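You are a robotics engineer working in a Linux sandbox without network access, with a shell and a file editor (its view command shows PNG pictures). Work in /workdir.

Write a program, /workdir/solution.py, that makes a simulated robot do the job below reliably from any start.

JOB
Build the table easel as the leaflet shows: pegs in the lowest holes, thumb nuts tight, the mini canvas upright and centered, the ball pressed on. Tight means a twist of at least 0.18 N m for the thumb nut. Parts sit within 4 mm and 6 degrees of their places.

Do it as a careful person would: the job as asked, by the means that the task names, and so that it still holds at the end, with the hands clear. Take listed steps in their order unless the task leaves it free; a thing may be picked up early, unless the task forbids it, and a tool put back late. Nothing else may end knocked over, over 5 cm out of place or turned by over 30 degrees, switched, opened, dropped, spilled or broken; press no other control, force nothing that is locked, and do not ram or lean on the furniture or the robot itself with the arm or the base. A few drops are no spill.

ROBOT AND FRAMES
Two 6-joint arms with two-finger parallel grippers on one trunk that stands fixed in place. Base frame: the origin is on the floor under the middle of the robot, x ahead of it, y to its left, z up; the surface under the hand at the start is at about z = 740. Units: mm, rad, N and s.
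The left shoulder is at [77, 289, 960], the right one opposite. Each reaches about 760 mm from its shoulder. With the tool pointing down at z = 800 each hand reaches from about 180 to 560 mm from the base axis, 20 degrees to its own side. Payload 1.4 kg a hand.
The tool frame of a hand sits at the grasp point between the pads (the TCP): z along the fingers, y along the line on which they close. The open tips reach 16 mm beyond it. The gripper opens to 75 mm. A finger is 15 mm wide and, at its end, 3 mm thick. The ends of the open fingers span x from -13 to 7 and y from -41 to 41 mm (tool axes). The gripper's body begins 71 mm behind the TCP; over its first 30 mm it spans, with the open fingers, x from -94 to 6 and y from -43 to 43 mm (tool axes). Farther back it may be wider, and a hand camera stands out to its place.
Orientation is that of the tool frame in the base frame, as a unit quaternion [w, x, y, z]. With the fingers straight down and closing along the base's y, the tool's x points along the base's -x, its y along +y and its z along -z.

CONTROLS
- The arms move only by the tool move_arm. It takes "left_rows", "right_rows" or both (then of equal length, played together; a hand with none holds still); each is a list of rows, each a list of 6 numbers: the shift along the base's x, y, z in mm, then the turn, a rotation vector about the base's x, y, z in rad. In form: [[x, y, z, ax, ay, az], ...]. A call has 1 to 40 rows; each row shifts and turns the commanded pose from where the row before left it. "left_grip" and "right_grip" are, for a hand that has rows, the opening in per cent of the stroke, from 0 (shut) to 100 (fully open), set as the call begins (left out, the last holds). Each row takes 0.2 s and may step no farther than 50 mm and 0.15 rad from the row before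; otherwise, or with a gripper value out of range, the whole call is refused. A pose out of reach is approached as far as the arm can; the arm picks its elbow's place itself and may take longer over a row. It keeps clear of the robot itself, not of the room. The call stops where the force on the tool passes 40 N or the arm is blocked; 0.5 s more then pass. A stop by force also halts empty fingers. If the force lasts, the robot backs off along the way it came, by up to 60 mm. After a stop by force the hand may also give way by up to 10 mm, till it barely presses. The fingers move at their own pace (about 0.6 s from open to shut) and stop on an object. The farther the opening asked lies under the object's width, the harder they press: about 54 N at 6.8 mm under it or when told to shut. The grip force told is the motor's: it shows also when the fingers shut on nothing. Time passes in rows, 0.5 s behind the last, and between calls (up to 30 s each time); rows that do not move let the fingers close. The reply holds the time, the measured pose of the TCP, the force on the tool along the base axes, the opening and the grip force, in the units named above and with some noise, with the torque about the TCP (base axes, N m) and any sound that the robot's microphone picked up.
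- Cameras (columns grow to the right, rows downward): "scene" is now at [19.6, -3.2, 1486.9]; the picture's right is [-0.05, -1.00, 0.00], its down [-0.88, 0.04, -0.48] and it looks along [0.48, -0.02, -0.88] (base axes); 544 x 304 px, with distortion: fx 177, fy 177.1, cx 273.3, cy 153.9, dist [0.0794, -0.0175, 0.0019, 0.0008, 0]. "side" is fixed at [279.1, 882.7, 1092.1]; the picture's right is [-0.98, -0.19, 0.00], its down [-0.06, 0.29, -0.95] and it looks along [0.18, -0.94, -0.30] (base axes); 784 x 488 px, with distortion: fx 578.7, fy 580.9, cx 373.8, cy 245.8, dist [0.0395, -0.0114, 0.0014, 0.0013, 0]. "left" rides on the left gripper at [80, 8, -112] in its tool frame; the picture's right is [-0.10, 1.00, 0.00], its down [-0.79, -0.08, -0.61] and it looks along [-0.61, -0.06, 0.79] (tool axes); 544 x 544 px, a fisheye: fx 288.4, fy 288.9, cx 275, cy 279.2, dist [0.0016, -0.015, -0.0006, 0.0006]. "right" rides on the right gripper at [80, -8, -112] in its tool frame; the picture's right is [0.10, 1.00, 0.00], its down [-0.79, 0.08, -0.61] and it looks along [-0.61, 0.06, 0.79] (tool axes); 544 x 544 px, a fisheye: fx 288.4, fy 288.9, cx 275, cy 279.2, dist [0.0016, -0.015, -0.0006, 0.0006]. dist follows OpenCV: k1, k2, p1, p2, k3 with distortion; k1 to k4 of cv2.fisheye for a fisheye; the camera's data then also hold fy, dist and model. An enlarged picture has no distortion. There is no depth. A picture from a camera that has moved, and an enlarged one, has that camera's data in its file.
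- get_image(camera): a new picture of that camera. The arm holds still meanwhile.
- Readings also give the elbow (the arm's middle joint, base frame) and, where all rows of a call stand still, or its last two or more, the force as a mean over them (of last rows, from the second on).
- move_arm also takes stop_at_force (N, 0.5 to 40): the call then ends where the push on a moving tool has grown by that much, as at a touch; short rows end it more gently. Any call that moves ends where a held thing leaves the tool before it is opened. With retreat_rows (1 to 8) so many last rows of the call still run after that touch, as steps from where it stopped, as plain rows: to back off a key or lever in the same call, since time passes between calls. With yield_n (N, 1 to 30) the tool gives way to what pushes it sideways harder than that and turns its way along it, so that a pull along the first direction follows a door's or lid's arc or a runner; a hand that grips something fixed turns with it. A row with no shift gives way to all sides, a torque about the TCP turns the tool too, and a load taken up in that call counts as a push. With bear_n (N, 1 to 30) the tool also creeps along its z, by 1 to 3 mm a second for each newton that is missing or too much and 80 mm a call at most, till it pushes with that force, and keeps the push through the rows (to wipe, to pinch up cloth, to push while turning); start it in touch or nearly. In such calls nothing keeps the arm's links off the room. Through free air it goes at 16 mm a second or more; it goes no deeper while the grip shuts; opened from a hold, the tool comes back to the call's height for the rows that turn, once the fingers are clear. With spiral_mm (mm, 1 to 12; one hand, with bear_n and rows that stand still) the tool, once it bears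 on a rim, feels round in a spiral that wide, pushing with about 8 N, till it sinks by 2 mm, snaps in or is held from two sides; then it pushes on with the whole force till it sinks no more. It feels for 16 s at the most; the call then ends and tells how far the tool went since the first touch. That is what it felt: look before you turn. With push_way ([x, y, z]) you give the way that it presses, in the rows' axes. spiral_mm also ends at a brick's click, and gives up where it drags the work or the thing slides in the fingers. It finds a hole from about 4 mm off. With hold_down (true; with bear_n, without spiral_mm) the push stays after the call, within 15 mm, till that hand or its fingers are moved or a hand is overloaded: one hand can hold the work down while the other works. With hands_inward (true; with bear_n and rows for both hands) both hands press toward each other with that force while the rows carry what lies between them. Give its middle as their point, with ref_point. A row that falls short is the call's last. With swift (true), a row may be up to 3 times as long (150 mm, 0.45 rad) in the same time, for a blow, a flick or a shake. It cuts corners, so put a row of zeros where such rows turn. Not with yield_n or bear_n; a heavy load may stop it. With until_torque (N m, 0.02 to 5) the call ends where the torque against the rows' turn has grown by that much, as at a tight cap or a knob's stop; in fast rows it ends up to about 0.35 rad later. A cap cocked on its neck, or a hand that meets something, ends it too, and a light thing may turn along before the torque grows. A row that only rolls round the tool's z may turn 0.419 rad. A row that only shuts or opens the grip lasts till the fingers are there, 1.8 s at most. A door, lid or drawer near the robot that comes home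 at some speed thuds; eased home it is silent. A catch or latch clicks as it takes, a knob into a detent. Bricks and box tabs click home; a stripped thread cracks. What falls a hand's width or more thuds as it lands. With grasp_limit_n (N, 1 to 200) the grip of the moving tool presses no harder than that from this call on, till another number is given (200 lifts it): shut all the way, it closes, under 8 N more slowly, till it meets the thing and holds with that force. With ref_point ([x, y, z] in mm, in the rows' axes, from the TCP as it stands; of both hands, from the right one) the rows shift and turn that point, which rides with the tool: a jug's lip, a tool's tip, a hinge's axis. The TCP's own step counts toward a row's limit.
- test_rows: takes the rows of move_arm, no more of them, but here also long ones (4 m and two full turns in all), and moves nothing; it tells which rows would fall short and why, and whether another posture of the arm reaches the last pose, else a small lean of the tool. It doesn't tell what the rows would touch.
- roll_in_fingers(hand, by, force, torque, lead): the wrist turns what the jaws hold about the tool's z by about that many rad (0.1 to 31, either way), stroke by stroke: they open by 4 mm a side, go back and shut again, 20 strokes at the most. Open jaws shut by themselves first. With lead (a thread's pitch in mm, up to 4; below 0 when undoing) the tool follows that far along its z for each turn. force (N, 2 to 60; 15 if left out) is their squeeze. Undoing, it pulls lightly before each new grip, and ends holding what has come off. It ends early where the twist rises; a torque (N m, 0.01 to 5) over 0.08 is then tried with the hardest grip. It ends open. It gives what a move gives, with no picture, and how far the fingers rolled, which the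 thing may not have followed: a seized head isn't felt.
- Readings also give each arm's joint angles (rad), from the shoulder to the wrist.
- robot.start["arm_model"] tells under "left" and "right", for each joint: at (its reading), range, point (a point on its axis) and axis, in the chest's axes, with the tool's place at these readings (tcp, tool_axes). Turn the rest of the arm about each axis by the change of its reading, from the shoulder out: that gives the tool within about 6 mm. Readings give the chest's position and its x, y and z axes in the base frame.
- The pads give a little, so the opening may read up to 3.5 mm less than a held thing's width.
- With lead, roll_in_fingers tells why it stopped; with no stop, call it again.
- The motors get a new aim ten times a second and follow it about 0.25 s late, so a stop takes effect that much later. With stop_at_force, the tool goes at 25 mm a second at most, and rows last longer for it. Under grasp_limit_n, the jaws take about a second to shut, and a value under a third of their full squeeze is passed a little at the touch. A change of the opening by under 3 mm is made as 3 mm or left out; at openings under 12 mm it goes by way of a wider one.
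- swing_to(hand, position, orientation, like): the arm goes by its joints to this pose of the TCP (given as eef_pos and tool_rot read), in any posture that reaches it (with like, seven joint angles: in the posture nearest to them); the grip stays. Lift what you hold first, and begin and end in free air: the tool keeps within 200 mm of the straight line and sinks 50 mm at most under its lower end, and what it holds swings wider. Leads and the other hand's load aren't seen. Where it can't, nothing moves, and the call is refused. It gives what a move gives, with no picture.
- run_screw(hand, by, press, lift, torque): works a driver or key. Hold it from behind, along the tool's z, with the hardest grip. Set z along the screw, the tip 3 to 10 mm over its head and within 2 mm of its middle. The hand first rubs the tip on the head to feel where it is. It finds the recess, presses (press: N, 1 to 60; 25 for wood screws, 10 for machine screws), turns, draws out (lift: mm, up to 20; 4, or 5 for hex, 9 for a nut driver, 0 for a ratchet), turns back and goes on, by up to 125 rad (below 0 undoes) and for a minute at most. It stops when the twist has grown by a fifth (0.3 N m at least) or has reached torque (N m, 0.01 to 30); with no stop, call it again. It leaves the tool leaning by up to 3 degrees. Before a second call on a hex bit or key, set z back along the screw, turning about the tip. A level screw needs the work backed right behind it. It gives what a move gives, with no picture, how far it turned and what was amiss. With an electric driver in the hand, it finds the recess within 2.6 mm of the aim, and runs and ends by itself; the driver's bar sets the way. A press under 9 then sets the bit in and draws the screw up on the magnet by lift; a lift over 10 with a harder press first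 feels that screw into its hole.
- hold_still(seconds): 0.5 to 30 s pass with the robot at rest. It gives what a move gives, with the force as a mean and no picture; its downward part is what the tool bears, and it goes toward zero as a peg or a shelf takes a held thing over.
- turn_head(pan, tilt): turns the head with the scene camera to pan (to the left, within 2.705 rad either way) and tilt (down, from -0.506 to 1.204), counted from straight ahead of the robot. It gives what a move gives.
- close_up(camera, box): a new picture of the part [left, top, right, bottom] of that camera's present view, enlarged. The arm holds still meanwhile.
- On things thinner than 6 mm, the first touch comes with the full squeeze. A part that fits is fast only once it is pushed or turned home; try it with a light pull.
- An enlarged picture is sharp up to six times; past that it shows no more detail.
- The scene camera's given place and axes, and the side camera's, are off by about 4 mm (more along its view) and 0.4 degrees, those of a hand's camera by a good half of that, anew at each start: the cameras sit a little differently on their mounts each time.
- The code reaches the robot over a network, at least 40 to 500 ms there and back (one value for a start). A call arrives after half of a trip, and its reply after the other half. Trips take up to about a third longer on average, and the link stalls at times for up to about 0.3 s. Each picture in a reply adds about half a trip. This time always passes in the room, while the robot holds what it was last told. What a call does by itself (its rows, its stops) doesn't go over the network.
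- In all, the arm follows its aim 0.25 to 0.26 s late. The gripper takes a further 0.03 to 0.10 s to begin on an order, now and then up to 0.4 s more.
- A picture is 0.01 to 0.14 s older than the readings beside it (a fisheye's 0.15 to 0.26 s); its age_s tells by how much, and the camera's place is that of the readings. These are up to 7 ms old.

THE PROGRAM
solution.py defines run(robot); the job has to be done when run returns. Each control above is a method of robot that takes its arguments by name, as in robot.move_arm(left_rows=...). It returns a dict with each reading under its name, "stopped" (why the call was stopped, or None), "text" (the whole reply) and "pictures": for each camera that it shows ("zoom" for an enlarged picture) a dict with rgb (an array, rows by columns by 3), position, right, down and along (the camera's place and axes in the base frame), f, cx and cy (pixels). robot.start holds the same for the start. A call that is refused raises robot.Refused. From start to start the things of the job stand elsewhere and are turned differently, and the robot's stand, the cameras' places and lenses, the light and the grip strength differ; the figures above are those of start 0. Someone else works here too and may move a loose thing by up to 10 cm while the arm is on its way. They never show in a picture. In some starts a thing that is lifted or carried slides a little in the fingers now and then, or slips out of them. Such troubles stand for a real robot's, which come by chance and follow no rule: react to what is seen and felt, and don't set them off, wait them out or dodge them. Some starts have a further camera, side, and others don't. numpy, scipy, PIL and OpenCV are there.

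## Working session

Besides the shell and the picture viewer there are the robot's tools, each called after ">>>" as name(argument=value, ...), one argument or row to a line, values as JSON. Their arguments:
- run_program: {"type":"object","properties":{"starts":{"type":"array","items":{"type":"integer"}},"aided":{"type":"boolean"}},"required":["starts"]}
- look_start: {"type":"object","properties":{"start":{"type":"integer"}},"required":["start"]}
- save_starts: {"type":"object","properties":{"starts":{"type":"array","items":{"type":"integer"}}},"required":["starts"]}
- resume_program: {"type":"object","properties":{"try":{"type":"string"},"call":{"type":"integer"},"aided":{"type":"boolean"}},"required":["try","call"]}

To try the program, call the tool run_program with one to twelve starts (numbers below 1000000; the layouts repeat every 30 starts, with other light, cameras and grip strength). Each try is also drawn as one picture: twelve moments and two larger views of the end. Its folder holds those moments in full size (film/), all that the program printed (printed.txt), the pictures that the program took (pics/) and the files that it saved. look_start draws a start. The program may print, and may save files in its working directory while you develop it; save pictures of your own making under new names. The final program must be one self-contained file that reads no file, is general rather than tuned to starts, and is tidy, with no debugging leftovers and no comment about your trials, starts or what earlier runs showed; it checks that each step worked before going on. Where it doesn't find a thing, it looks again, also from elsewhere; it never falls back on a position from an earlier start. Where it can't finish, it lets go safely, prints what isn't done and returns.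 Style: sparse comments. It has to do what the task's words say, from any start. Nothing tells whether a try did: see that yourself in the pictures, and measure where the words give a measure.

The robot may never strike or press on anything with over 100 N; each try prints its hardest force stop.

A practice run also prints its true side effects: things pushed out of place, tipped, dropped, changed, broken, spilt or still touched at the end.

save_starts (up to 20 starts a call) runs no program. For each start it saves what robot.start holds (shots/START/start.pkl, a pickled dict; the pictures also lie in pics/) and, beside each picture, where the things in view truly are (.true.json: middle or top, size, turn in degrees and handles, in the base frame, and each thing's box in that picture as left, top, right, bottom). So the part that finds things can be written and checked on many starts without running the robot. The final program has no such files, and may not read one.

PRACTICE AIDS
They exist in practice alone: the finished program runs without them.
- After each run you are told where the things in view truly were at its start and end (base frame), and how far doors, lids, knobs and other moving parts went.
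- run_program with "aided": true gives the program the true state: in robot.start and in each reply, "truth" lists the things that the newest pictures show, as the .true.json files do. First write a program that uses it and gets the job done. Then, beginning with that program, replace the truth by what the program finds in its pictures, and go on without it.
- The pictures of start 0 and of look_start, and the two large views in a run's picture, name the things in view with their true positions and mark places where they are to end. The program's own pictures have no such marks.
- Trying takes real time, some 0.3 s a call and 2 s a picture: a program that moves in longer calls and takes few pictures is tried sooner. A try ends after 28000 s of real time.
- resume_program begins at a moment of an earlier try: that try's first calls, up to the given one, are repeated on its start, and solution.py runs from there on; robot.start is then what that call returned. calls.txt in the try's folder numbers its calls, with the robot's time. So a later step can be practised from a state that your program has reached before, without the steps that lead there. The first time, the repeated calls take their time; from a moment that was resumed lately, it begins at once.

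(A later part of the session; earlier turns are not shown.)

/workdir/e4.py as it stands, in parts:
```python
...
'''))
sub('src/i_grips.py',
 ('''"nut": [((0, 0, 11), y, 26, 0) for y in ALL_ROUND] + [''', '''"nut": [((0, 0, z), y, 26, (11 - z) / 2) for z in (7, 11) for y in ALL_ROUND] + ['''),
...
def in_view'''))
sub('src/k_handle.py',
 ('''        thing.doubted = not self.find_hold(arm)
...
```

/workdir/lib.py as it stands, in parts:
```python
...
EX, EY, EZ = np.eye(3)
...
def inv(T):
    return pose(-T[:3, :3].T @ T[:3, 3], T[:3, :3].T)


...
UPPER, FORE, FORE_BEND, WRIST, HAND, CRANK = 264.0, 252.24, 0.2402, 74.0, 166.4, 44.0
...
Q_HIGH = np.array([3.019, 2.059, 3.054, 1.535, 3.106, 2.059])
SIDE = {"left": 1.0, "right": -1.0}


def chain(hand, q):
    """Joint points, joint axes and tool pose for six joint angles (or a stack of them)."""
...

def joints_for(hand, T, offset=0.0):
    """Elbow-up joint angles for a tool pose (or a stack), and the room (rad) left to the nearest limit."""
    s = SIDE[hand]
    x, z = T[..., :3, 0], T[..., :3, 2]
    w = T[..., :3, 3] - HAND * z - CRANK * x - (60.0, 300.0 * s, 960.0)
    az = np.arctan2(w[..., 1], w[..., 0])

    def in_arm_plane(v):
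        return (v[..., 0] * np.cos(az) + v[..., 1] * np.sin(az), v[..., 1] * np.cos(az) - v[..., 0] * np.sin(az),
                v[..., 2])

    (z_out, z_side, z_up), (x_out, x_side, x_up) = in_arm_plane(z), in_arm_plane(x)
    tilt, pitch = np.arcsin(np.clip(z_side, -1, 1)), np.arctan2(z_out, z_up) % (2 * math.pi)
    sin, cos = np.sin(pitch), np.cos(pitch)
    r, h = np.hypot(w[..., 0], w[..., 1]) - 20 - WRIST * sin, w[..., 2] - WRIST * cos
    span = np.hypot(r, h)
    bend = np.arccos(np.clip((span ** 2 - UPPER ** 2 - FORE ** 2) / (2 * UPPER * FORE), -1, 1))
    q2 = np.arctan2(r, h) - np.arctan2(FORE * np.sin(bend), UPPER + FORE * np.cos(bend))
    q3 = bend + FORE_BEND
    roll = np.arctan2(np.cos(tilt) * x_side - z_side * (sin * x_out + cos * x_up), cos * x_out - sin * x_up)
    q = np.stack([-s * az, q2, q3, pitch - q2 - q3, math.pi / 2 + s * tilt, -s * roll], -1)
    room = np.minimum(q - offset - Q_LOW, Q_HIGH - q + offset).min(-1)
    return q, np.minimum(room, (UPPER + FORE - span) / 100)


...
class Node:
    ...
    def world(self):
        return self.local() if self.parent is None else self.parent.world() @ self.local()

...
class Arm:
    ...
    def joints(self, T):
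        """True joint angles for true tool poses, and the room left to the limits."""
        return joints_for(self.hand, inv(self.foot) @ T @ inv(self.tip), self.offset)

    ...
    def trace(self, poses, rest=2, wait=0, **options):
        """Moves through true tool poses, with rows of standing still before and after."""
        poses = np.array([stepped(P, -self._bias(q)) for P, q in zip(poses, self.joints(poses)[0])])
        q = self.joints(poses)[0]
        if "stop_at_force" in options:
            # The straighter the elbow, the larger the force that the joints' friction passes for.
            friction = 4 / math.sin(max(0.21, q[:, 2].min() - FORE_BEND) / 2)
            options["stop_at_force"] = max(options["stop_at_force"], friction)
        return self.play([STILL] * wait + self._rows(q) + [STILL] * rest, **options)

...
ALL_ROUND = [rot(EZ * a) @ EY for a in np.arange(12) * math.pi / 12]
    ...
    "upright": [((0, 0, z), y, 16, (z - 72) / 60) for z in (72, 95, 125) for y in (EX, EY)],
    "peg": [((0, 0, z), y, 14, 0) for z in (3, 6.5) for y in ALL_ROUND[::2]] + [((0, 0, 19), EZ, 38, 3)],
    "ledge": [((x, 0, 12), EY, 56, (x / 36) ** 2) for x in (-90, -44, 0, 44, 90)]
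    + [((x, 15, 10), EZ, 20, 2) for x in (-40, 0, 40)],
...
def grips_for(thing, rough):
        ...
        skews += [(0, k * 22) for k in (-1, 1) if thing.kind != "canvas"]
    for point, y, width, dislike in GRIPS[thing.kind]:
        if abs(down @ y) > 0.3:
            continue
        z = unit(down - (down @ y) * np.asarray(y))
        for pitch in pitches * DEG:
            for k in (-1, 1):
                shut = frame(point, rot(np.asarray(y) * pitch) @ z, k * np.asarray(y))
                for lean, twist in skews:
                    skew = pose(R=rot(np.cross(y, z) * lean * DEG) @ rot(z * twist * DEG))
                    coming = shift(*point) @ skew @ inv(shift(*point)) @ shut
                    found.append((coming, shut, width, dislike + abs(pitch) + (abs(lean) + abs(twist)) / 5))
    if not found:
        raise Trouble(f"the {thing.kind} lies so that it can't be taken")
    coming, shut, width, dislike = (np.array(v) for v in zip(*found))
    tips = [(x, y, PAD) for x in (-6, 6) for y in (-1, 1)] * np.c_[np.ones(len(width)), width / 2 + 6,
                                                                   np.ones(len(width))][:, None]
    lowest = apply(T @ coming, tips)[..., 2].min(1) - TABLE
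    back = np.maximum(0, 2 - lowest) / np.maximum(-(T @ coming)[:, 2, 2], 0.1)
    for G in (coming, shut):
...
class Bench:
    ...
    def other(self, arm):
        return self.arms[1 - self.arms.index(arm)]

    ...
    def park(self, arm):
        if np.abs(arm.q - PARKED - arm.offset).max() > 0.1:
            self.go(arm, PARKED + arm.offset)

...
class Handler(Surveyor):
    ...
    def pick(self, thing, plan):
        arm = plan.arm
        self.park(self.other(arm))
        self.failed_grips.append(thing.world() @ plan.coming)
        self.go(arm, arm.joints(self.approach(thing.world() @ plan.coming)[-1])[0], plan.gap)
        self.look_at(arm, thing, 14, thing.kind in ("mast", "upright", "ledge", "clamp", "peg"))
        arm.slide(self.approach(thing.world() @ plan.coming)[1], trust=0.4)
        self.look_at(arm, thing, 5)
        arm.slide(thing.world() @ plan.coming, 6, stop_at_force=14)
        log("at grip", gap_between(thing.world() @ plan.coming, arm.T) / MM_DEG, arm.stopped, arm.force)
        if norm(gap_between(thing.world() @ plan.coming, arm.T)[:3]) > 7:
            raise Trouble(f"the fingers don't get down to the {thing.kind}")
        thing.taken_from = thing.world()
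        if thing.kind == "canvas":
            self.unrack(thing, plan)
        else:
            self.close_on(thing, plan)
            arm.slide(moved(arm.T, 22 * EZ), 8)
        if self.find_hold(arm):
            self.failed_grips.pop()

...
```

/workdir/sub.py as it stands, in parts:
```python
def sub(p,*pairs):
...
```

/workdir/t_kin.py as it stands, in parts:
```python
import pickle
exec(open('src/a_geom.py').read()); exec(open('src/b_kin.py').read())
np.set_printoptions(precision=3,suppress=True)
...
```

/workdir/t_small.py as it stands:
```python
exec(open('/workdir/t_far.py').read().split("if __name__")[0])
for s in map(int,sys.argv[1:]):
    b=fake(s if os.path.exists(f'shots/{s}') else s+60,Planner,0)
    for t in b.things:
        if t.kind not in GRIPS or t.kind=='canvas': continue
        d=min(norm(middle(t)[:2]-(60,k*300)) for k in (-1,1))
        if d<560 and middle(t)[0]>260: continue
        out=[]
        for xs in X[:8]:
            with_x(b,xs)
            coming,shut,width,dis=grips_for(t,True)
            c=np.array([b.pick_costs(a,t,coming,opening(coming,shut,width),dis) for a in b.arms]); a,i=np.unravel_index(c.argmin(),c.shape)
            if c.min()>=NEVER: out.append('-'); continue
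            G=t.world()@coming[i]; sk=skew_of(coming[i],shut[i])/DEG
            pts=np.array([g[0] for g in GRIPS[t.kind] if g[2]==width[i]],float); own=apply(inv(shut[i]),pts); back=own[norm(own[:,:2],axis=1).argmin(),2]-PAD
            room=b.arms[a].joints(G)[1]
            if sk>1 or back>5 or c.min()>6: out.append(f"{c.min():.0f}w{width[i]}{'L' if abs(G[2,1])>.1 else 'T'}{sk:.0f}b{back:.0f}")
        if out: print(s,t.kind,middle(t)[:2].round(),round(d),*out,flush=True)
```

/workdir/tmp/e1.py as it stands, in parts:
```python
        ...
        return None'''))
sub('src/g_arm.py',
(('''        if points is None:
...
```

View /workdir/runs/063_start158/film.png

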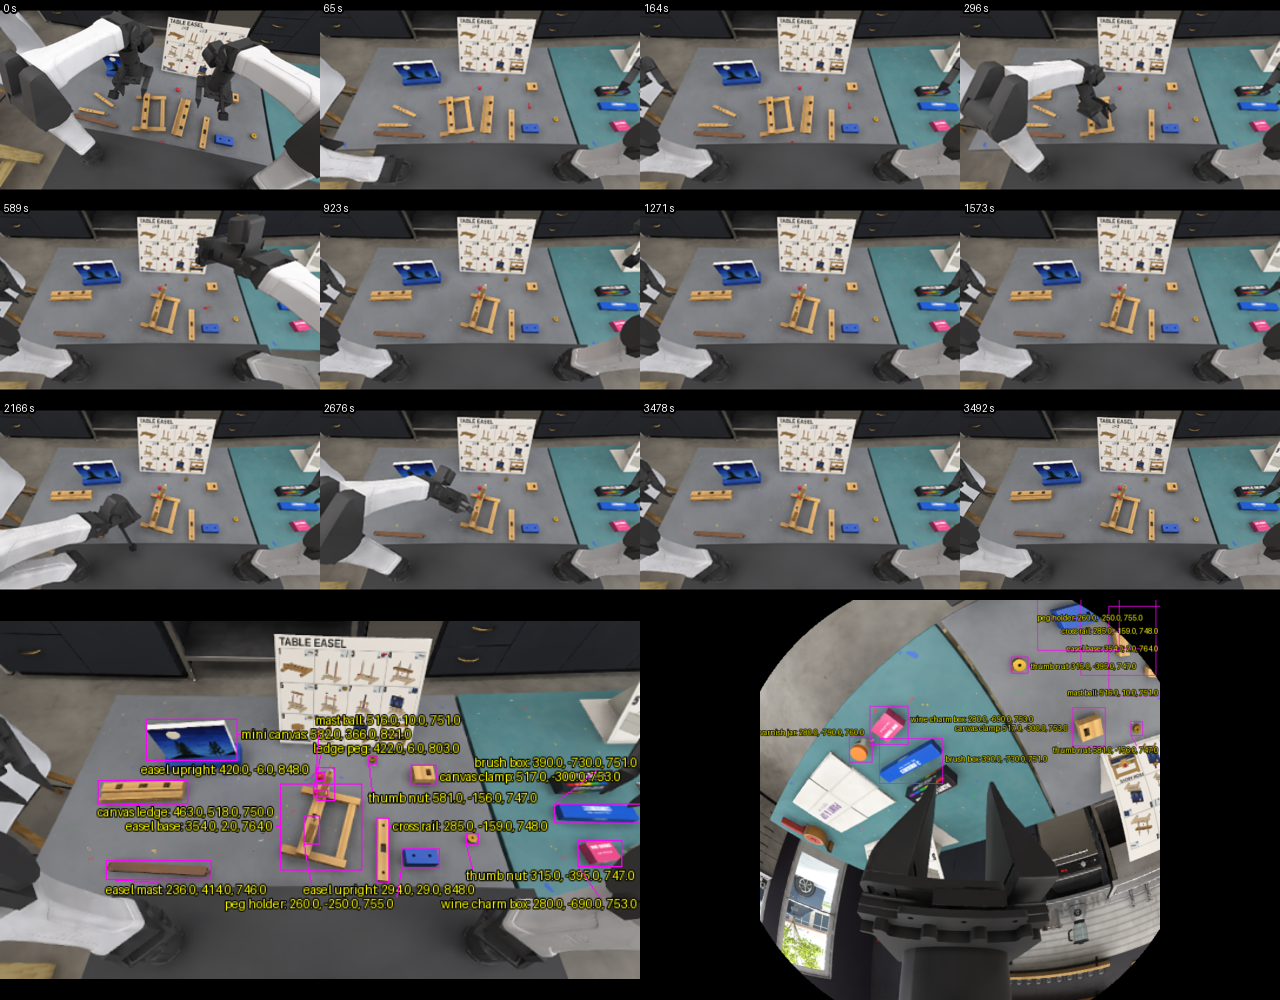

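```bash
cd /workdir; grep ^CLOCK runs/063_start152/log.txt | cut -c1-200; grep -h ^VERDICT runs/06[0-3]_*/log.txt | grep -o "ball\[[^]]*\]" | tr '\n' ' '; echo; grep -B3 -A2 "^shut .* 38 " runs/0[5-6]*/log.txt | grep -e shut -e "hold peg" | cut -c6-120 | head -50; cat src/l_nut.py
```

```text
CLOCK -4 ready 3 1
CLOCK -3 bearings 106 15
CLOCK -2 parts 112 17
CLOCK -1 down 181 32
CLOCK 0 upright 242 35 [0,0,0]
CLOCK 1 upright 302 38 [0,2,0] [0,3,0]
CLOCK 2 peg 362 41 [0,1,0] [0,2,0] [-1,0,0]
CLOCK 3 peg 421 45 [1,2,0] [1,2,0] [0,-1,0] [0,-1,0]
CLOCK 4 ledge 512 51 [0,0,0] [1,0,0] [0,-1,0] [0,-1,0] [0,0,-1]
CLOCK 5 rail 641 62 [0,1,0] [0,1,0] [0,-1,0] [0,-1,0] [0,0,-1] [0,3,1]
CLOCK 6 nut 868 69 [0,1,0] [0,1,0] [0,-1,0] [-1,-1,0] [-1,0,-1] [0,2,1] [0,2,0]
CLOCK 7 nut 1080 76 [1,1,0] [0,1,0] [0,-1,0] [-1,-1,0] [0,0,-1] [0,3,1] [0,2,0] [0,3,0]
CLOCK 8 mast 1182 84 [1,2,0] [0,1,0] [0,-1,0] [-1,-1,0] [-1,1,-1] [0,4,0] [0,3,0] [0,4,1] [0,4,0]
CLOCK 9 canvas 1265 93 [1,1,0] [0,1,0] [0,-1,0] [0,-1,0] [-1,0,-1] [0,3,1] [0,1,0] [0,2,0] [0,3,0] [0,4,-1]
CLOCK 10 clamp 1338 100 [1,1,0] [0,1,0] [0,-1,0] [0,-1,0] [-1,0,-1] [0,3,1] [0,1,0] [0,2,0] [0,3,0] [0,4,-1] [1,4,-1]
CLOCK 11 ball 1431 107 [1,2,0] [0,1,0] [0,-1,0] [0,-1,0] [0,1,-1] [0,4,0] [0,3,0] [0,4,1] [1,4,0] [0,5,-1] [1,6,-1] [2,7,-1]
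CLOCK 12 back 1443 107 [1,2,0] [0,1,0] [0,-1,0] [0,-1,0] [0,1,-1] [0,4,0] [0,3,0] [0,4,1] [1,4,0] [0,5,-1] [1,6,-1] [2,7,-1]
CLOCK 13 canvas 1461 113 [1,2,0] [0,1,0] [0,-1,0] [0,-1,0] [0,1,-1] [0,4,0] [0,3,0] [0,4,1] [1,4,0] [0,5,-1] [1,6,-1] [2,7,-1]
CLOCK 14 clamp 1469 116 [1,2,0] [0,1,0] [0,-1,0] [0,-1,0] [0,1,-1] [0,4,0] [0,3,0] [0,4,1] [1,4,0] [0,5,-1] [1,6,-1] [2,7,-1]
CLOCK 15 ball 1485 121 [1,2,0] [0,1,0] [0,-1,0] [0,-1,0] [0,1,-1] [0,4,0] [0,3,0] [0,4,1] [1,4,0] [0,5,-1] [1,6,-1] [2,7,-1]
ball[0,4,-2] ball[1,3,-1] ball[-1,4,-2] ball[-1,3,-2] ball[1,4,-1] ball[-1,5,-2] ball[-1,4,-2] ball[1,3,-2] ball[1,6,-1] ball[-1,2,-1] ball[202,165,-240] ball[218,74,-256] ball[0,3,-1] ball[-1,2,-1] ball[1,2,-1] ball[0,4,-2] ball[1,4,-2] ball[2,2,-1] ball[0,4,-1] ball[-1,2,-1] ball[217,59,-259] ball[0,3,-1] ball[0,4,-2] ball[2,7,-1] ball[0,4,-2] ball[-1,4,-2] ball[0,3,-2] ball[0,5,-2] ball[-1,4,-2] ball[-154,-21,-273] 
052_start43/log.txt:shut 36.7 38 [-2.62 -0.38  0.75]
052_start43/log.txt-hold peg 0.91 [ 0.2   0.05  0.39 -0.13  0.62 -0.34] 36.7
052_start43/log.txt-hold peg 0.94 [ 0.05 -0.02  0.42 -0.12  0.64 -0.31] 36.7
052_start73/log.txt:shut 37.0 38 [-3.09 -0.35  1.04]
052_start73/log.txt-hold peg 0.92 [-0.98  1.45  0.44  0.13  0.79 -0.55] 37.0
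052_start73/log.txt-hold peg 0.94 [-0.17  0.03  0.36  0.18  0.85 -0.21] 37.0
061_start113/log.txt:shut 36.7 38 [-2.27 -0.69  0.93]
061_start113/log.txt-hold peg 0.85 [-0.37  0.22  0.17 -0.16 -0.32  0.21] 36.7
061_start113/log.txt-hold peg 0.8 [-0.53 -0.08  0.16 -0.04 -0.4  -0.04] 36.7
061_start114/log.txt:shut 37.2 38 [-3.13 -0.64  1.01]
061_start114/log.txt-hold peg 0.73 [-0.14  0.18  0.35 -2.48 -0.7   0.13] 37.2
061_start114/log.txt-hold peg 0.62 [-0.98 -0.22  0.32 -2.45 -0.6   0.56] 37.2
061_start118/log.txt:shut 36.7 38 [-2.62 -0.35  0.71]
061_start118/log.txt-hold peg 0.95 [ 1.17  1.56  0.85  0.56 -0.03 -0.83] 36.7
061_start118/log.txt-hold peg 0.96 [ 0.21  0.17  0.82  0.55 -0.15 -0.6 ] 36.7
061_start83/log.txt:shut 37.0 38 [-0.13  0.3   0.38]
061_start83/log.txt-hold peg 0.9 [ 0.56 -0.65  0.71 -0.76 -0.36 -1.52] 37.0
061_start83/log.txt-hold peg 0.9 [-0.12  0.11  0.7  -0.74 -0.45 -1.07] 37.0
061_start84/log.txt:shut 37.1 38 [-2.06 -0.3   0.73]
061_start84/log.txt-hold peg 0.63 [-1.77  0.95  0.44 -3.61 -0.78 -0.28] 37.1
061_start84/log.txt-hold peg 0.63 [-3.83  0.64  0.43 -3.48 -0.77 -0.99] 37.1
061_start88/log.txt:shut 36.7 38 [-2.19 -0.39  0.77]
061_start88/log.txt-hold peg 0.97 [ 2.14  0.97  0.83  0.36  0.11 -1.43] 36.7
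061_start88/log.txt-hold peg 0.97 [ 0.33  0.26  0.81  0.37 -0.03 -0.77] 36.7
062_start114/log.txt:shut 37.0 38 [1.51 0.68 0.05]
062_start114/log.txt-hold peg 0.74 [-1.92  0.2   0.29 -1.51 -0.29 -0.31] 37.0
062_start114/log.txt-hold peg 0.59 [-0.54 -0.08  0.24 -1.73 -0.32 -0.12] 37.0
062_start118/log.txt:shut 36.7 38 [1.47 0.19 1.48]
062_start118/log.txt-hold peg 0.95 [ 0.81  1.59  0.85  0.08 -0.06 -0.84] 36.7
062_start118/log.txt-hold peg 0.95 [ 0.08  0.12  0.86  0.02 -0.12 -0.54] 36.7
062_start141/log.txt:shut 36.8 38 [-0.57 -0.61  0.87]
062_start141/log.txt-hold peg 0.29 [-0.11  0.17  0.11  0.15  0.15  0.12] 36.8
062_start141/log.txt-hold peg 0.31 [-1.16  4.52  0.11 -0.04  0.35  0.33] 36.8
062_start144/log.txt:shut 37.2 38 [-0.16  0.03  0.77]
062_start144/log.txt-hold peg 0.74 [-0.84  1.44  0.36 -1.64 -0.42  0.59] 37.2
062_start144/log.txt-hold peg 0.61 [-0.67 -0.13  0.22 -1.81 -0.36  0.24] 37.2
062_start148/log.txt:shut 36.7 38 [-2.47 -0.46  0.67]
062_start148/log.txt-hold peg 0.97 [ 1.57  0.69  0.88  0.16 -0.09 -1.13] 36.7
062_start148/log.txt-hold peg 0.97 [-0.44 -0.18  0.89  0.1  -0.12 -0.11] 36.7
063_start118/log.txt:shut 36.7 38 [-0.33 -0.28  0.63]
063_start118/log.txt-hold peg 0.97 [ 2.22  0.72  0.88 -0.1  -0.06 -1.44] 36.7
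063_start118/log.txt-hold peg 0.98 [ 0.52  0.32  0.85 -0.07 -0.26 -0.71] 36.7


# ---------------------------------------------------------------- the thumb nuts and the ball

NOTCH = 7.5 * DEG
KNOB_PITCHES = np.arange(-6, 7) * NOTCH
KNOB_GRIPS = np.array([frame((0, 0, 13), rot(EY * a) @ -EZ, EY) @ shift(z=-PAD) for a in KNOB_PITCHES])
KNOB_GAP, TWIST = 37.0, 0.28


class Fastener(Fitter):
    def knob_frame(self, seat):
        return pose(self.seated[seat].world()[:3, 3], self.beam()[:3, :3])

    def stroke_plan(self, seat, wanted):
        """The arm, the grip and the angle of the longest stroke round a knob's axis, up to the notches wanted."""
        grips = np.array([turn(EZ, -a * NOTCH) for a in range(48)]) @ KNOB_GRIPS[:, None]
        T = self.knob_frame(seat) @ grips
        runs = np.stack([T, T @ shift(z=-30)], 2)
        bodies = [t for t in self.things if t is not self.seated[seat]] + self.fixtures
        plans = []
        for arm in self.arms:
            q, room = arm.joints(runs)
            ok = (room > (0.12, 0.05)).all(-1) & (np.abs(q - np.roll(q, 1, 1)).max((2, 3)) < 0.35)
            ok[ok] = self.room_cost(arm, runs[ok], np.full(ok.sum(), KNOB_GAP + 3), bodies) < 3
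            notches = np.cumprod([np.roll(ok, -k, 1) for k in range(wanted + 1)], 0).sum(0) - 1
            merit = notches - 2 * np.abs(KNOB_PITCHES + 2 * NOTCH)[:, None] + np.clip(room[..., 0], 0, 0.5)
            best = np.unravel_index(merit.argmax(), merit.shape)
            plans.append((merit[best], arm, grips[best], notches[best] * NOTCH))
        return max(plans, key=lambda p: p[0])[1:]

    def straddle(self, seat, wanted):
        """Sets open fingers round a knob that has been put on."""
        arm, grip, span = self.stroke_plan(seat, wanted)
        log("STROKE", arm.hand, span / DEG)
        if span < min(2, wanted - 1) * NOTCH:
            raise Trouble(f"no hand can work the {seat.kind}")
        self.park(self.other(arm))
        self.go(arm, arm.joints(self.knob_frame(seat) @ grip @ shift(z=-30))[0], KNOB_GAP + 3)
        for back in (12, 0):
            self.find_seated(arm, seat)
            arm.slide(self.knob_frame(seat) @ grip @ shift(z=-back), 6, trust=0.4)
        return arm, grip, span

    def wind(self, arm, seat, grip, angle, pace=NOTCH, **options):
        """Swings the hand round the stud to that angle from the start of its stroke."""
        W = self.knob_frame(seat) @ shift(z=-1)
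        now = 1.5 - wrap(yaw_of(inv(W) @ arm.T @ inv(grip)) + 1.5)
        angles = np.linspace(now, angle, int(abs(angle - now) / pace) + 2)[1:]
        return arm.trace([W @ turn(EZ, -a) @ grip for a in angles], 1, 3, **options)

    def tighten(self, seat):
        """Runs the nut down in long strokes, then makes it tight in a slow one that stops at the twist."""
        arm, grip, span = self.straddle(seat, 21)
        turned, unseen, snug = 0.0, 0.0, False
        while turned < 60:
            angle, pace, stop = (min(span, 26 * DEG), 1.5 * DEG, TWIST) if snug else (span, NOTCH, TWIST / 2)
            reply = self.wind(arm, seat, grip, angle, pace, gap=0, trust=0, until_torque=stop)
            twist = np.dot(reply[arm.hand + "_wrist_torque"], self.beam()[:3, 2])
            met, gripped = "torque" in (arm.stopped or ""), 21 < arm.gap < 28
            log("  stroke", snug, met, round(twist, 2), arm.gap, arm.force)
            if not gripped or arm.stopped and not met:
                self.seated[seat].doubted = True
                raise Trouble("the fingers lost the nut")
            tight, snug = snug and (met or twist > TWIST + 0.04), met or twist > 0.2
            self.wind(arm, seat, grip, 0, gap=KNOB_GAP, trust=0.3)
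            turned, unseen = turned + angle, unseen + angle
            if unseen > 7 or snug:
                unseen = 0.0
                self.find_seated(arm, seat, RIVALS[:3] if tight else ())
                if tight and self.height(seat) < 2.2:
                    self.fastened.add(seat)
                    return self.withdraw(arm)
        raise Trouble("the nut doesn't get tight")

    def press(self, seat):
        """Pushes the ball till it snaps on, keeping the hand on the mast's line as the arm bends."""
        arm, grip, _ = self.straddle(seat, 1)
        for most in (18, 26, 33):
            arm.set_gap(0)
            T, way, depth, snapped = arm.T, self.way_out(seat), 0, False
            while 21 < arm.gap < 28 and depth < 50 and not (snapped or arm.stopped or arm.force @ way > most):
                depth += 2
                snapped = "snap" in arm.trace([moved(T, -way * depth)], trust=0.8, pushing=way)["text"]
                log("  press", depth, arm.force, snapped)
            if not arm.stopped:
                arm.trace(line(moved(T, -way * depth), moved(T, -way), 5), trust=0)
            arm.set_gap(KNOB_GAP)
            if snapped:
                self.fastened.add(seat)
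                self.straighten(arm, seat, grip)
                return self.withdraw(arm)
            self.find_seated(arm, seat)
            arm.slide(T, 3, trust=1)
        self.seated[seat].doubted = True
        raise Trouble("the ball doesn't snap on")

    def straighten(self, arm, seat, grip):
        """Draws the frame forward by the ball, held lightly, and eases it back, so that it sags less in its sockets."""
        self.find_seated(arm, seat)
        arm.slide(self.knob_frame(seat) @ grip, 6, trust=0.4)
        way, back = self.way_out(seat), self.beam()[:3, 1]
        lean = apply(self.guide(seat), seat.lead) - apply(self.beam(), seat.lead)
        upright = moved(arm.T, (lean @ way) * way - lean)
        log("  LEAN", self.beam()[:3, :3].T @ lean)
        try:
            arm.play([STILL] * 8, 0, grasp_limit_n=6)
            for forward in (15, 1):
                arm.slide(moved(upright, -forward * back), 2, trust=0)
                log("  drawn", self.beam()[:3, :3].T @ (arm.T - upright)[:3, 3], arm.gap, arm.force)
        finally:
            arm.set_gap(KNOB_GAP, grasp_limit_n=200)
```

```bash
cd /workdir; for d in runs/063_start15[0-7] runs/062_start14*; do echo $d $(grep ^VERDICT $d/log.txt | grep -o "rail[^ ]*\|ball.*"); grep -e LEAN -e drawn $d/log.txt | tr '\n' ' '; echo; done; awk '/^CLOCK 10/,0' runs/063_start152/log.txt | grep -v shown | cut -c1-210 | tail -42
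```

```text
runs/063_start150 rail[0,2,1] ball[0,3,-1]
  LEAN [0.53 1.76 0.02]   drawn [ 1.26 -7.23 -0.55] 24.5 [-4.04  2.25 -2.94]   drawn [ 1.51  0.76 -1.14] 24.5 [ 3.1  -2.27  2.41] 
runs/063_start151 rail[0,2,1] ball[0,4,-2]
  LEAN [1.16 2.9  0.14]   drawn [-0.33 -8.6  -0.49] 24.8 [-1.2   0.58  1.19]   drawn [-0.9   1.39  0.08] 24.8 [2.96 1.47 1.8 ] 
runs/063_start152 rail[0,4,0] ball[2,7,-1]
  LEAN [1.3  2.96 0.03]   drawn [ 2.22 -8.91 -0.17] 24.5 [-3.63 -5.06 -3.34]   drawn [ 1.27  1.7  -0.81] 24.5 [2.72 3.79 3.01] 
runs/063_start153 rail[-1,2,1] ball[0,4,-2]
  LEAN [ 0.64  3.42 -0.12]   drawn [ 0.46 -9.47  1.35] 24.8 [-2.76 -4.58  0.04]   drawn [0.74 0.51 1.38] 24.8 [3.05 2.73 3.98] 
runs/063_start154 rail[-1,1,1] ball[-1,4,-2]
  LEAN [-1.78  3.7  -0.04]   drawn [ 0.41 -7.73 -0.33] 24.4 [-4.76 -6.06 -4.05]   drawn [ 0.46  1.51 -0.19] 24.4 [2.99 2.54 2.85] 
runs/063_start155 rail[0,2,1] ball[0,3,-2]
  LEAN [ 0.8   2.27 -0.06]   drawn [ 1.39 -8.2   0.56] 24.8 [-3.89  2.26 -2.25]   drawn [0.71 1.21 0.19] 24.8 [ 1.88 -1.3   3.53] 
runs/063_start156 rail[-1,2,1] ball[0,5,-2]
  LEAN [-0.06  2.65  0.05]   drawn [-0.32 -9.24  0.82] 24.4 [-5.57  2.89 -2.75]   drawn [-0.55  0.67  1.24] 24.4 [ 2.78 -1.79  1.33] 
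runs/063_start157 rail[0,2,1] ball[-1,4,-2]
  LEAN [-0.97  4.17  0.07]   drawn [ 2.42 -6.96 -0.32] 24.3 [-1.78 -4.76 -1.81]   drawn [1.16 1.84 0.27] 24.3 [0.67 1.57 0.85] 
runs/062_start140 rail[-1,1,1] ball[0,3,-1]
  LEAN [-0.32  3.53  0.07]   drawn [ 1.55 -7.55  0.68] 24.9 [-3.33 -4.08 -0.25]   drawn [1.42 0.2  0.67] 24.9 [2.64 2.01 4.75] 
runs/062_start141 rail[-1,1,1] ball[-1,2,-1]
  LEAN [-1.86  3.38  0.26]   drawn [ 0.24 -7.56 -0.02] 24.9 [-2.76 -4.89 -0.2 ]   drawn [-0.35  0.89  0.51] 24.9 [2.44 2.69 3.33] 
runs/062_start144 rail[1,1,1] ball[1,2,-1]
  LEAN [-0.22  1.31  0.19]   drawn [  1.05 -12.96   1.37] 23.8 [ 3.39  0.71 -0.16]   drawn [ 1.72 -5.38  1.27] 23.8 [-0.68  0.53  0.24] 
runs/062_start145 rail[0,2,1] ball[0,4,-2]
  LEAN [-0.22  2.26  0.11]   drawn [-0.94 -7.9  -0.96] 24.9 [-4.23 -2.88 -3.18]   drawn [-0.62  1.15 -0.68] 24.9 [3.27 2.88 3.21] 
runs/062_start146 rail[0,1,1] ball[1,4,-2]
  LEAN [-0.39  3.47 -0.12]   drawn [ 0.79 -7.97  0.77] 24.8 [-1.89 -4.52 -3.15]   drawn [0.41 1.87 1.05] 24.8 [1.7  2.59 1.39] 
runs/062_start147 rail[0,1,1] ball[2,2,-1]
  LEAN [-0.38  2.18  0.18]   drawn [-0.87 -8.22  0.22] 24.6 [-4.69 -1.18 -0.21]   drawn [-0.38 -0.2   0.3 ] 24.6 [2.29 0.69 3.97] 
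runs/062_start148 rail[1,2,1] ball[0,4,-1]
  LEAN [ 0.69  3.22 -0.04]   drawn [ 0.29 -8.38  0.32] 24.8 [-5.06  2.74 -3.72]   drawn [ 0.39  0.59 -0.03] 24.8 [ 4.03 -1.05  2.4 ] 
runs/062_start149 rail[1,1,1] ball[-1,2,-1]
  LEAN [-0.27  3.94  0.37]   drawn [  0.63 -10.2    0.91] 24.5 [ 4.07 -3.51  0.94]   drawn [ 1.49 -1.64  0.43] 24.5 [-0.97  0.42 -0.91] 
look holder 0.95 [1.42] [-2.91 15.57  0.    0.    0.   -0.13] [-0.08 -0.04 -0.4  -0.04  0.06  0.03]
look holder 0.95 [1.43] [-2.75  1.88  0.    0.    0.   -0.02] [ 0.85 -0.14  0.77 -0.04  0.17  0.03]
HOLDER [ 3.3  -2.57 -0.    0.    0.    0.14]
SAVED 13 call 730
CLOCK 12 back 1443 107 [1,2,0] [0,1,0] [0,-1,0] [0,-1,0] [0,1,-1] [0,4,0] [0,3,0] [0,4,1] [1,4,0] [0,5,-1] [1,6,-1] [2,7,-1]
eye 783 60 1.5 194 [ 0.14 -0.95 -0.28] [-1.   -0.04  0.  ]
   rivals [-0.3  3.   6.   9.  12. ] [0.9  0.86 0.7  0.52 0.48]
   watch canvas 0.87 [('canvas', 0.85), ('base', 0.9), ('upright', 0.44), ('upright', 0.62), ('peg', 0.75), ('peg', 0.76), ('ledge', 0.64), ('rail', 0.0), ('nut', 0.0), ('nut', 0.0), ('mast', 0.82), ('clamp', 0
   rivals [-0.25  3.    6.    9.   12.  ] [0.9  0.86 0.71 0.52 0.48]
   watch canvas 0.88 [('canvas', 0.86), ('base', 0.9), ('upright', 0.42), ('upright', 0.56), ('peg', 0.71), ('peg', 0.78), ('ledge', 0.64), ('rail', 0.0), ('nut', 0.0), ('nut', 0.0), ('mast', 0.82), ('clamp', 0
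 inspected canvas [ 0.62  2.2  -0.24 -1.32 -0.04  0.23]
eye 740 60 2.09 195 [-0.09 -0.95 -0.3 ] [-1.   -0.04  0.  ]
   rivals [ 0.04  3.    6.    9.   12.  ] [0.94 0.9  0.59 0.6  0.52]
   watch canvas 0.92 [('canvas', 0.9), ('base', 0.81), ('upright', 0.44), ('upright', 0.48), ('peg', 0.8), ('peg', 0.76), ('ledge', 0.66), ('rail', 0.0), ('nut', 0.0), ('nut', 0.0), ('mast', 0.81), ('clamp', 0.
   rivals [ 0.09  3.    6.    9.   12.  ] [0.95 0.91 0.59 0.59 0.53]
   watch canvas 0.92 [('canvas', 0.9), ('base', 0.82), ('upright', 0.43), ('upright', 0.5), ('peg', 0.81), ('peg', 0.76), ('ledge', 0.66), ('rail', 0.0), ('nut', 0.0), ('nut', 0.0), ('mast', 0.81), ('clamp', 0.
 inspected canvas [ 0.78  1.91  0.04 -1.26 -0.04  0.37]
SAVED 14 call 736
CLOCK 13 canvas 1461 113 [1,2,0] [0,1,0] [0,-1,0] [0,-1,0] [0,1,-1] [0,4,0] [0,3,0] [0,4,1] [1,4,0] [0,5,-1] [1,6,-1] [2,7,-1]
eye 621 60 2.04 201 [ 0.96 -0.08 -0.27] [-0.   -0.17  0.99]
   rivals [-0.52  3.    6.    9.   12.  ] [1.34 0.64 0.49 0.49 0.39]
   watch clamp 0.84 [('clamp', 0.83), ('base', 0.0), ('upright', 0.0), ('upright', 0.0), ('peg', 0.0), ('peg', 0.0), ('ledge', 0.0), ('rail', 0.94), ('nut', 0.61), ('nut', 0.73), ('mast', 0.82), ('canvas', 0.94
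   rivals [-0.55  3.    6.    9.   12.  ] [1.34 0.65 0.56 0.48 0.43]
   watch clamp 0.88 [('clamp', 0.87), ('base', 0.0), ('upright', 0.0), ('upright', 0.0), ('peg', 0.0), ('peg', 0.0), ('ledge', 0.0), ('rail', 0.94), ('nut', 0.54), ('nut', 0.78), ('mast', 0.82), ('canvas', 0.93
 inspected clamp [ 0.42 -0.44 -0.55 -2.03 -0.57 -0.24]
SAVED 15 call 739
CLOCK 14 clamp 1469 116 [1,2,0] [0,1,0] [0,-1,0] [0,-1,0] [0,1,-1] [0,4,0] [0,3,0] [0,4,1] [1,4,0] [0,5,-1] [1,6,-1] [2,7,-1]
eye 538 60 2.79 198 [ 0.89 -0.41 -0.2 ] [-0.   -0.19  0.98]
   rivals [ 0.58  3.    6.    9.   12.  ] [1.32 1.22 0.4  0.51 0.49]
   watch ball 0.35 [('ball', 0.3), ('base', 0.0), ('upright', 0.0), ('upright', 0.0), ('peg', 0.0), ('peg', 0.0), ('ledge', 0.0), ('rail', 0.0), ('nut', 0.0), ('nut', 0.0), ('mast', 0.83), ('canvas', 0.77), ('c
   rivals [ 0.52  3.    6.    9.   12.  ] [1.32 1.2  0.38 0.51 0.48]
   watch ball 0.36 [('ball', 0.31), ('base', 0.0), ('upright', 0.0), ('upright', 0.0), ('peg', 0.0), ('peg', 0.0), ('ledge', 0.0), ('rail', 0.0), ('nut', 0.0), ('nut', 0.0), ('mast', 0.86), ('canvas', 0.79), ('
eye 594 60 2.71 203 [ 0.89 -0.36 -0.27] [-0.   -0.19  0.98]
   rivals [ 0.69  3.    6.    9.   12.  ] [1.26 1.05 0.33 0.36 0.2 ]
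   watch ball 0.83 [('ball', 0.81), ('base', 0.0), ('upright', 0.0), ('upright', 0.0), ('peg', 0.0), ('peg', 0.0), ('ledge', 0.0), ('rail', 0.0), ('nut', 0.0), ('nut', 0.0), ('mast', 0.75), ('canvas', 0.89), ('
   rivals [ 0.72  3.    6.    9.   12.  ] [1.27 1.1  0.38 0.35 0.2 ]
   watch ball 0.84 [('ball', 0.81), ('base', 0.0), ('upright', 0.0), ('upright', 0.0), ('peg', 0.0), ('peg', 0.0), ('ledge', 0.0), ('rail', 0.0), ('nut', 0.0), ('nut', 0.0), ('mast', 0.76), ('canvas', 0.88), ('
 inspected ball [ 1.36 -0.44  0.73  0.05  0.09 -0.04]
SAVED 16 call 746
CLOCK 15 ball 1485 121 [1,2,0] [0,1,0] [0,-1,0] [0,-1,0] [0,1,-1] [0,4,0] [0,3,0] [0,4,1] [1,4,0] [0,5,-1] [1,6,-1] [2,7,-1]
DONE 1485 121
VERDICT upright[1,2,0] upright[0,1,0] peg[0,-1,0] peg[0,-1,0] ledge[0,1,-1] rail[0,4,0] nut[0,3,0] nut[0,4,1] mast[1,4,0] canvas[0,5,-1] clamp[1,6,-1] ball[2,7,-1]
```

```bash
cd /workdir; for d in runs/05[2-9]_* runs/06*; do v=$(grep ^VERDICT $d/log.txt 2>/dev/null| tail -1 | grep -o "rail[^ ]*\|mast[^ ]*\|canvas[^ ]*\|clamp[^ ]*\|ball.*" | tr '\n' ' '); c=$(grep "^CLOCK 10" $d/log.txt 2>/dev/null| awk '{print $NF}'); [ -n "$c" ] && echo "$(basename $d) before $c after $v $(grep -c LEAN $d/log.txt)"; done
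```

```text
052_start43 before [-1,3,-1] after rail[0,2,1] mast[0,2,0] canvas[-1,3,-1] clamp[0,3,-1] ball[0,4,-2]  1
052_start61 before [1,3,-1] after rail[0,2,1] mast[0,2,0] canvas[0,3,-1] clamp[1,3,-1] ball[1,3,-1]  1
052_start62 before [1,2,-1] after rail[0,2,1] mast[0,2,0] canvas[0,4,-1] clamp[1,3,-1] ball[0,4,-2]  1
052_start64 before [1,3,-1] after rail[0,1,1] mast[0,2,0] canvas[-1,3,-1] clamp[0,3,-1] ball[-1,3,-1]  1
052_start66 before [1,3,-1] after rail[1,2,1] mast[0,2,0] canvas[-2,3,-1] clamp[1,4,-1] ball[1,5,-2]  1
052_start67 before [0,3,-1] after rail[1,2,1] mast[0,2,0] canvas[1,3,-1] clamp[0,4,-1] ball[0,4,-2]  1
052_start69 before [1,3,-1] after rail[-1,1,1] mast[0,2,0] canvas[1,3,-1] clamp[1,3,-1] ball[0,4,-2]  1
052_start71 before [1,3,-1] after rail[1,1,1] mast[1,2,0] canvas[0,2,-1] clamp[0,3,-1] ball[0,3,-2]  1
052_start73 before [1,3,-1] after rail[-1,1,1] mast[1,2,0] canvas[1,3,-1] clamp[0,3,-1] ball[1,3,-1]  1
052_start74 before [0,3,-1] after rail[-1,1,1] mast[0,2,0] canvas[0,3,-1] clamp[0,3,-1] ball[-1,4,-1]  1
052_start76 before [1,2,-1] after rail[0,2,1] mast[0,2,0] canvas[0,3,-1] clamp[-1,4,-1] ball[-1,4,-2]  1
052_start78 before [0,6,-1] after rail[0,3,1] mast[0,3,0] canvas[-2,4,-1] clamp[1,5,-1] ball[0,6,-1]  1
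061_start113 before [1,5,-1] after rail[1,1,1] mast[0,2,0] canvas[-1,4,-1] clamp[1,4,-1] ball[0,4,-2]  1
061_start114 before [0,5,-1] after rail[1,1,1] mast[1,2,0] canvas[-21,2,-1] clamp[2,3,-1] ball[1,3,-1]  1
061_start118 before [0,3,-1] after rail[0,2,1] mast[0,2,0] canvas[-4,3,-1] clamp[-1,3,-1] ball[-1,4,-2]  1
061_start121 before [0,3,-1] after rail[0,2,1] mast[-1,2,0] canvas[-1,4,-1] clamp[0,3,-1] ball[-1,3,-2]  1
061_start82 before [0,4,-1] after rail[1,1,1] mast[0,2,0] canvas[1,3,-1] clamp[1,3,-1] ball[1,4,-1]  1
061_start83 before [0,3,-1] after rail[0,2,1] mast[0,2,0] canvas[1,3,-1] clamp[0,3,-1] ball[-1,5,-2]  1
061_start84 before [-1,6,-1] after rail[0,2,1] mast[0,2,0] canvas[-1,3,-1] clamp[0,3,-1] ball[-1,4,-2]  1
061_start88 before [1,3,-1] after rail[0,2,1] mast[0,2,0] canvas[0,3,-1] clamp[0,3,-1] ball[1,3,-2]  1
061_start91 before [1,4,-1] after rail[0,3,0] mast[1,3,0] canvas[2,3,-1] clamp[2,5,-1] ball[1,6,-1]  1
061_start92 before [0,2,-1] after rail[-1,1,1] mast[0,1,0] canvas[0,3,-1] clamp[0,2,-1] ball[-1,2,-1]  1
062_start140 before [0,2,-1] after rail[-1,1,1] mast[0,2,0] canvas[0,3,-1] clamp[-1,3,-1] ball[0,3,-1]  1
062_start141 before [-1,2,-2] after rail[-1,1,1] mast[0,2,0] canvas[-1,3,-1] clamp[-1,3,-1] ball[-1,2,-1]  1
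062_start144 before [0,3,-1] after rail[1,1,1] mast[1,1,0] canvas[0,2,-1] clamp[1,1,-2] ball[1,2,-1]  1
062_start145 before [-1,3,-1] after rail[0,2,1] mast[0,2,0] canvas[-1,3,-1] clamp[0,3,-1] ball[0,4,-2]  1
062_start146 before [0,4,-1] after rail[0,1,1] mast[1,2,0] canvas[0,4,-1] clamp[0,4,-1] ball[1,4,-2]  1
062_start147 before [1,2,-1] after rail[0,1,1] mast[0,1,0] canvas[1,2,-1] clamp[1,2,-1] ball[2,2,-1]  1
062_start148 before [-1,3,-1] after rail[1,2,1] mast[0,2,0] canvas[-1,3,-1] clamp[0,4,-1] ball[0,4,-1]  1
062_start149 before [-1,3,-1] after rail[1,1,1] mast[0,2,0] canvas[-1,2,-1] clamp[0,2,-1] ball[-1,2,-1]  1
063_start150 before [1,3,-1] after rail[0,2,1] mast[0,2,0] canvas[0,3,-1] clamp[0,3,-1] ball[0,3,-1]  1
063_start151 before [0,4,-1] after rail[0,2,1] mast[0,2,0] canvas[0,4,-1] clamp[0,3,-1] ball[0,4,-2]  1
063_start152 before [1,4,-1] after rail[0,4,0] mast[1,4,0] canvas[0,5,-1] clamp[1,6,-1] ball[2,7,-1]  1
063_start153 before [-1,3,-1] after rail[-1,2,1] mast[0,3,0] canvas[-1,3,-1] clamp[0,4,-1] ball[0,4,-2]  1
063_start154 before [-1,4,-1] after rail[-1,1,1] mast[0,2,0] canvas[0,3,-1] clamp[-1,4,-1] ball[-1,4,-2]  1
063_start155 before [1,3,-1] after rail[0,2,1] mast[0,2,0] canvas[0,3,-1] clamp[0,3,-1] ball[0,3,-2]  1
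063_start156 before [-2,5,-1] after rail[-1,2,1] mast[-1,2,0] canvas[0,3,-1] clamp[0,4,-1] ball[0,5,-2]  1
063_start157 before [1,4,-1] after rail[0,2,1] mast[-1,3,0] canvas[0,3,-1] clamp[-1,4,-1] ball[-1,4,-2]  1
```

```bash
cd /workdir; grep -n "joints_for" src/*.py | cut -c1-150; python - <<'E'
from sub import sub
sub('src/b_kin.py',
 ('SIDE = {"left": 1.0, "right": -1.0}\n', 'SIDE = {"left": 1.0, "right": -1.0}\n# An elbow that is straighter than this may snap through, which throws the hand down.\nLEAST_BEND = 0.34\n'),
 ('def joints_for(hand, T, offset=0.0):','def joints_for(hand, T, offset=0.0, least_bend=0.0):'),
 ('(2 * UPPER * FORE), -1, 1))','(2 * UPPER * FORE), -1, math.cos(least_bend)))'),
 ('(UPPER + FORE - span) / 100)','(UPPER + FORE - 7 - span) / 72)'))
sub('src/g_arm.py',
 ('@ inv(self.tip), self.offset)','@ inv(self.tip), self.offset, LEAST_BEND)'),
 ('4 / math.sin(max(0.21, q[:, 2].min() - FORE_BEND) / 2)','4 / math.sin((q[:, 2].min() - FORE_BEND) / 2)'))
sub('src/i_grips.py',
 ('''    "peg": [((0, 0, z), y, 14, 0) for z in (3, 6.5) for y in ALL_ROUND[::2]] + [((0, 0, 19), EZ, 38, 3)],
''','''    "peg": [((0, 0, z), y, w, dislike) for z, w, dislike in ((3, 14, 0), (6.5, 14, 0), (24, 5.5, 3.5))
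            for y in ALL_ROUND[::2]] + [((0, 0, 19), EZ, 38, 3)],
'''),
 ('''                for lean, twist in skews:
''','''                for lean, twist in skews:
                    if thing.kind == "peg" and (twist if width == 14 else lean):
                        continue
'''))
sub('src/k_handle.py',
 ('''        arm = plan.arm
        self.park(self.other(arm))
        self.failed_grips.append(''','''        arm = plan.arm
        if thing.kind == "peg" and abs((thing.world() @ plan.coming)[2, 1]) > 0.15:
            # Leaning fingers come in narrow, or the lower one meets the table before the upper one is round the peg.
            plan.gap = plan.width + 10
        self.park(self.other(arm))
        self.failed_grips.append('''))
E
cat src/[a-y]_*.py > lib.py; python final.py tmp/f.py; (python t_small.py $(seq 0 14) > tmp/s1.txt 2>&1 &  python t_small.py $(seq 15 29) > tmp/s2.txt 2>&1; wait); cat tmp/s1.txt tmp/s2.txt | grep -v " 2w14T0b[56] 2w"; cat t_canvas.py | head -30
```

```text
src/b_kin.py:37:def joints_for(hand, T, offset=0.0):
src/g_arm.py:64:        return joints_for(self.hand, inv(self.foot) @ T @ inv(self.tip), self.offset)
src/g_arm.py:77:        q, told = joints_for(self.hand, self.read)[0], np.delete(reply[self.hand + "_joint angles"], 2)
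undefined set()
unused globals [] ['numpy']
unused attrs set()
2921 lines
27
1 clamp [723.  56.] 706 - - 25w50T22b0 - - 26w50T22b0 8w50T22b0 -
1 ball [ 729. -206.] 676 -
6 nut [684. -13.] 687 9w26L12b7 7w26T0b7
8 peg [188.  57.] 275 7w38.0T0b5 7w38.0T0b5 7w38.0T0b5 7w38.0T0b5 7w38.0T0b5 7w38.0T0b5 7w38.0T0b5 7w38.0T0b5
9 peg [ 618. -171.] 573 2w14.0T0b5 2w14.0T0b5 2w14.0T0b6 2w14.0T0b5 2w14.0T0b5 2w14.0T0b5 2w14.0T0b5 2w14.0T0b5
10 peg [ 605. -144.] 567 2w14.0T0b6 2w14.0T0b6 2w14.0T0b6 2w14.0T0b6 2w14.0T0b6 2w14.0T0b5 2w14.0T0b6 2w14.0T0b5
12 peg [556.  23.] 568 2w14.0T0b6 2w14.0T0b6 2w14.0T0b6 2w14.0T0b6 2w14.0T0b6 2w14.0T0b6 2w14.0T0b5 2w14.0T0b6
13 peg [ 685. -170.] 638 6w38.0T0b7 6w38.0T0b7 10w38.0T22b7 6w38.0T0b7 6w38.0T0b7 5w14.0T0b7 5w14.0T0b7 4w14.0T0b7
27
16 peg [ 681. -245.] 623 5w38.0T0b6 5w38.0T0b6 6w38.0T0b7 5w38.0T0b6 5w38.0T0b6 5w38.0T0b6 5w38.0T0b6 5w38.0T0b6
21 peg [ 199. -226.] 157 9w14.0L24b8 9w14.0L24b8 9w14.0L24b8 9w14.0L24b8 9w14.0L24b8 9w14.0L24b8 9w14.0L24b8 9w14.0L24b8
22 nut [693. -57.] 678 -
22 ball [713.  85.] 687 7w26L12b8 6w26L12b8 - -
23 peg [ 602. -103.] 577 2w14.0T0b5 2w14.0T0b5 2w14.0T0b6 2w14.0T0b5 2w14.0T0b5 2w14.0T0b5 2w14.0T0b5 2w14.0T0b5
23 peg [ 696. -157.] 652 9w38.0T0b7 7w38.0T0b7 11w38.0T22b7 9w38.0T0b7 10w38.0T22b7 6w38.0T0b7 7w38.0T0b7 6w38.0T0b7
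24 peg [703. -92.] 676 10w38.0T22b7 10w38.0T22b7 - 10w38.0T22b7 10w38.0T22b7 10w38.0T22b7 10w38.0T22b7 10w38.0T22b7
24 peg [569.  -5.] 588 2w14.0T0b6 2w14.0T0b6 2w14.0T0b6 2w14.0T0b6 2w14.0T0b6 2w14.0T0b5 2w14.0T0b5 2w14.0T0b5
24 ledge [725. 152.] 681 - - - - - - - -
25 ball [652. -44.] 645 5w26L12b7
26 rail [574. -10.] 590 2w29T0b6 2w29T0b6 2w29T0b6 2w29T0b6 2w29T0b6 2w29T0b6 2w29T0b5 3w29T0b6
27 peg [ 647. -245.] 590 2w14.0T0b6 2w14.0T0b6 4w14.0T0b7 2w14.0T0b7 2w14.0T0b7 2w14.0T0b6 2w14.0T0b6 2w14.0T0b6
28 peg [ 671. -166.] 626 5w38.0T0b7 5w38.0T0b7 6w38.0T0b7 5w38.0T0b7 6w38.0T0b7 5w38.0T0b6 5w38.0T0b7 5w38.0T0b6
28 peg [697. -34.] 690 11w5.5T22b7 11w5.5T22b7 - 11w5.5T22b7 13w5.5T22b7 10w5.5T0b7 11w5.5T22b7 11w5.5T22b7
exec(open('/workdir/fake.py').read())
for s in range(20):
    b=fake(s,Planner,0); t=b.of_kind('canvas')[0]; T=t.world()
    coming, shut, width, dislike = grips_for(t, True)
    out=[]
    for a in b.arms:
        c=b.pick_costs(a,t,coming,opening(coming,shut,width),dislike); i=c.argmin()
        root=np.array([60,300*SIDE[a.hand],960]); d=(T[:3,3]-root)@T[:3,1]
        if c[i]<NEVER: out.append((a.hand,round(c[i],1),'d',round(d),'D',round(norm((T[:3,3]-root)[:2])),'lean',round(math.asin(coming[i][1,2])/DEG),'x',round(shut[i][0,3]),'pitch',round(math.asin(shut[i][0,2])/DEG)))
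    print(s,T[:2,3].round(),round(yaw_of(T)/DEG),*out)
```

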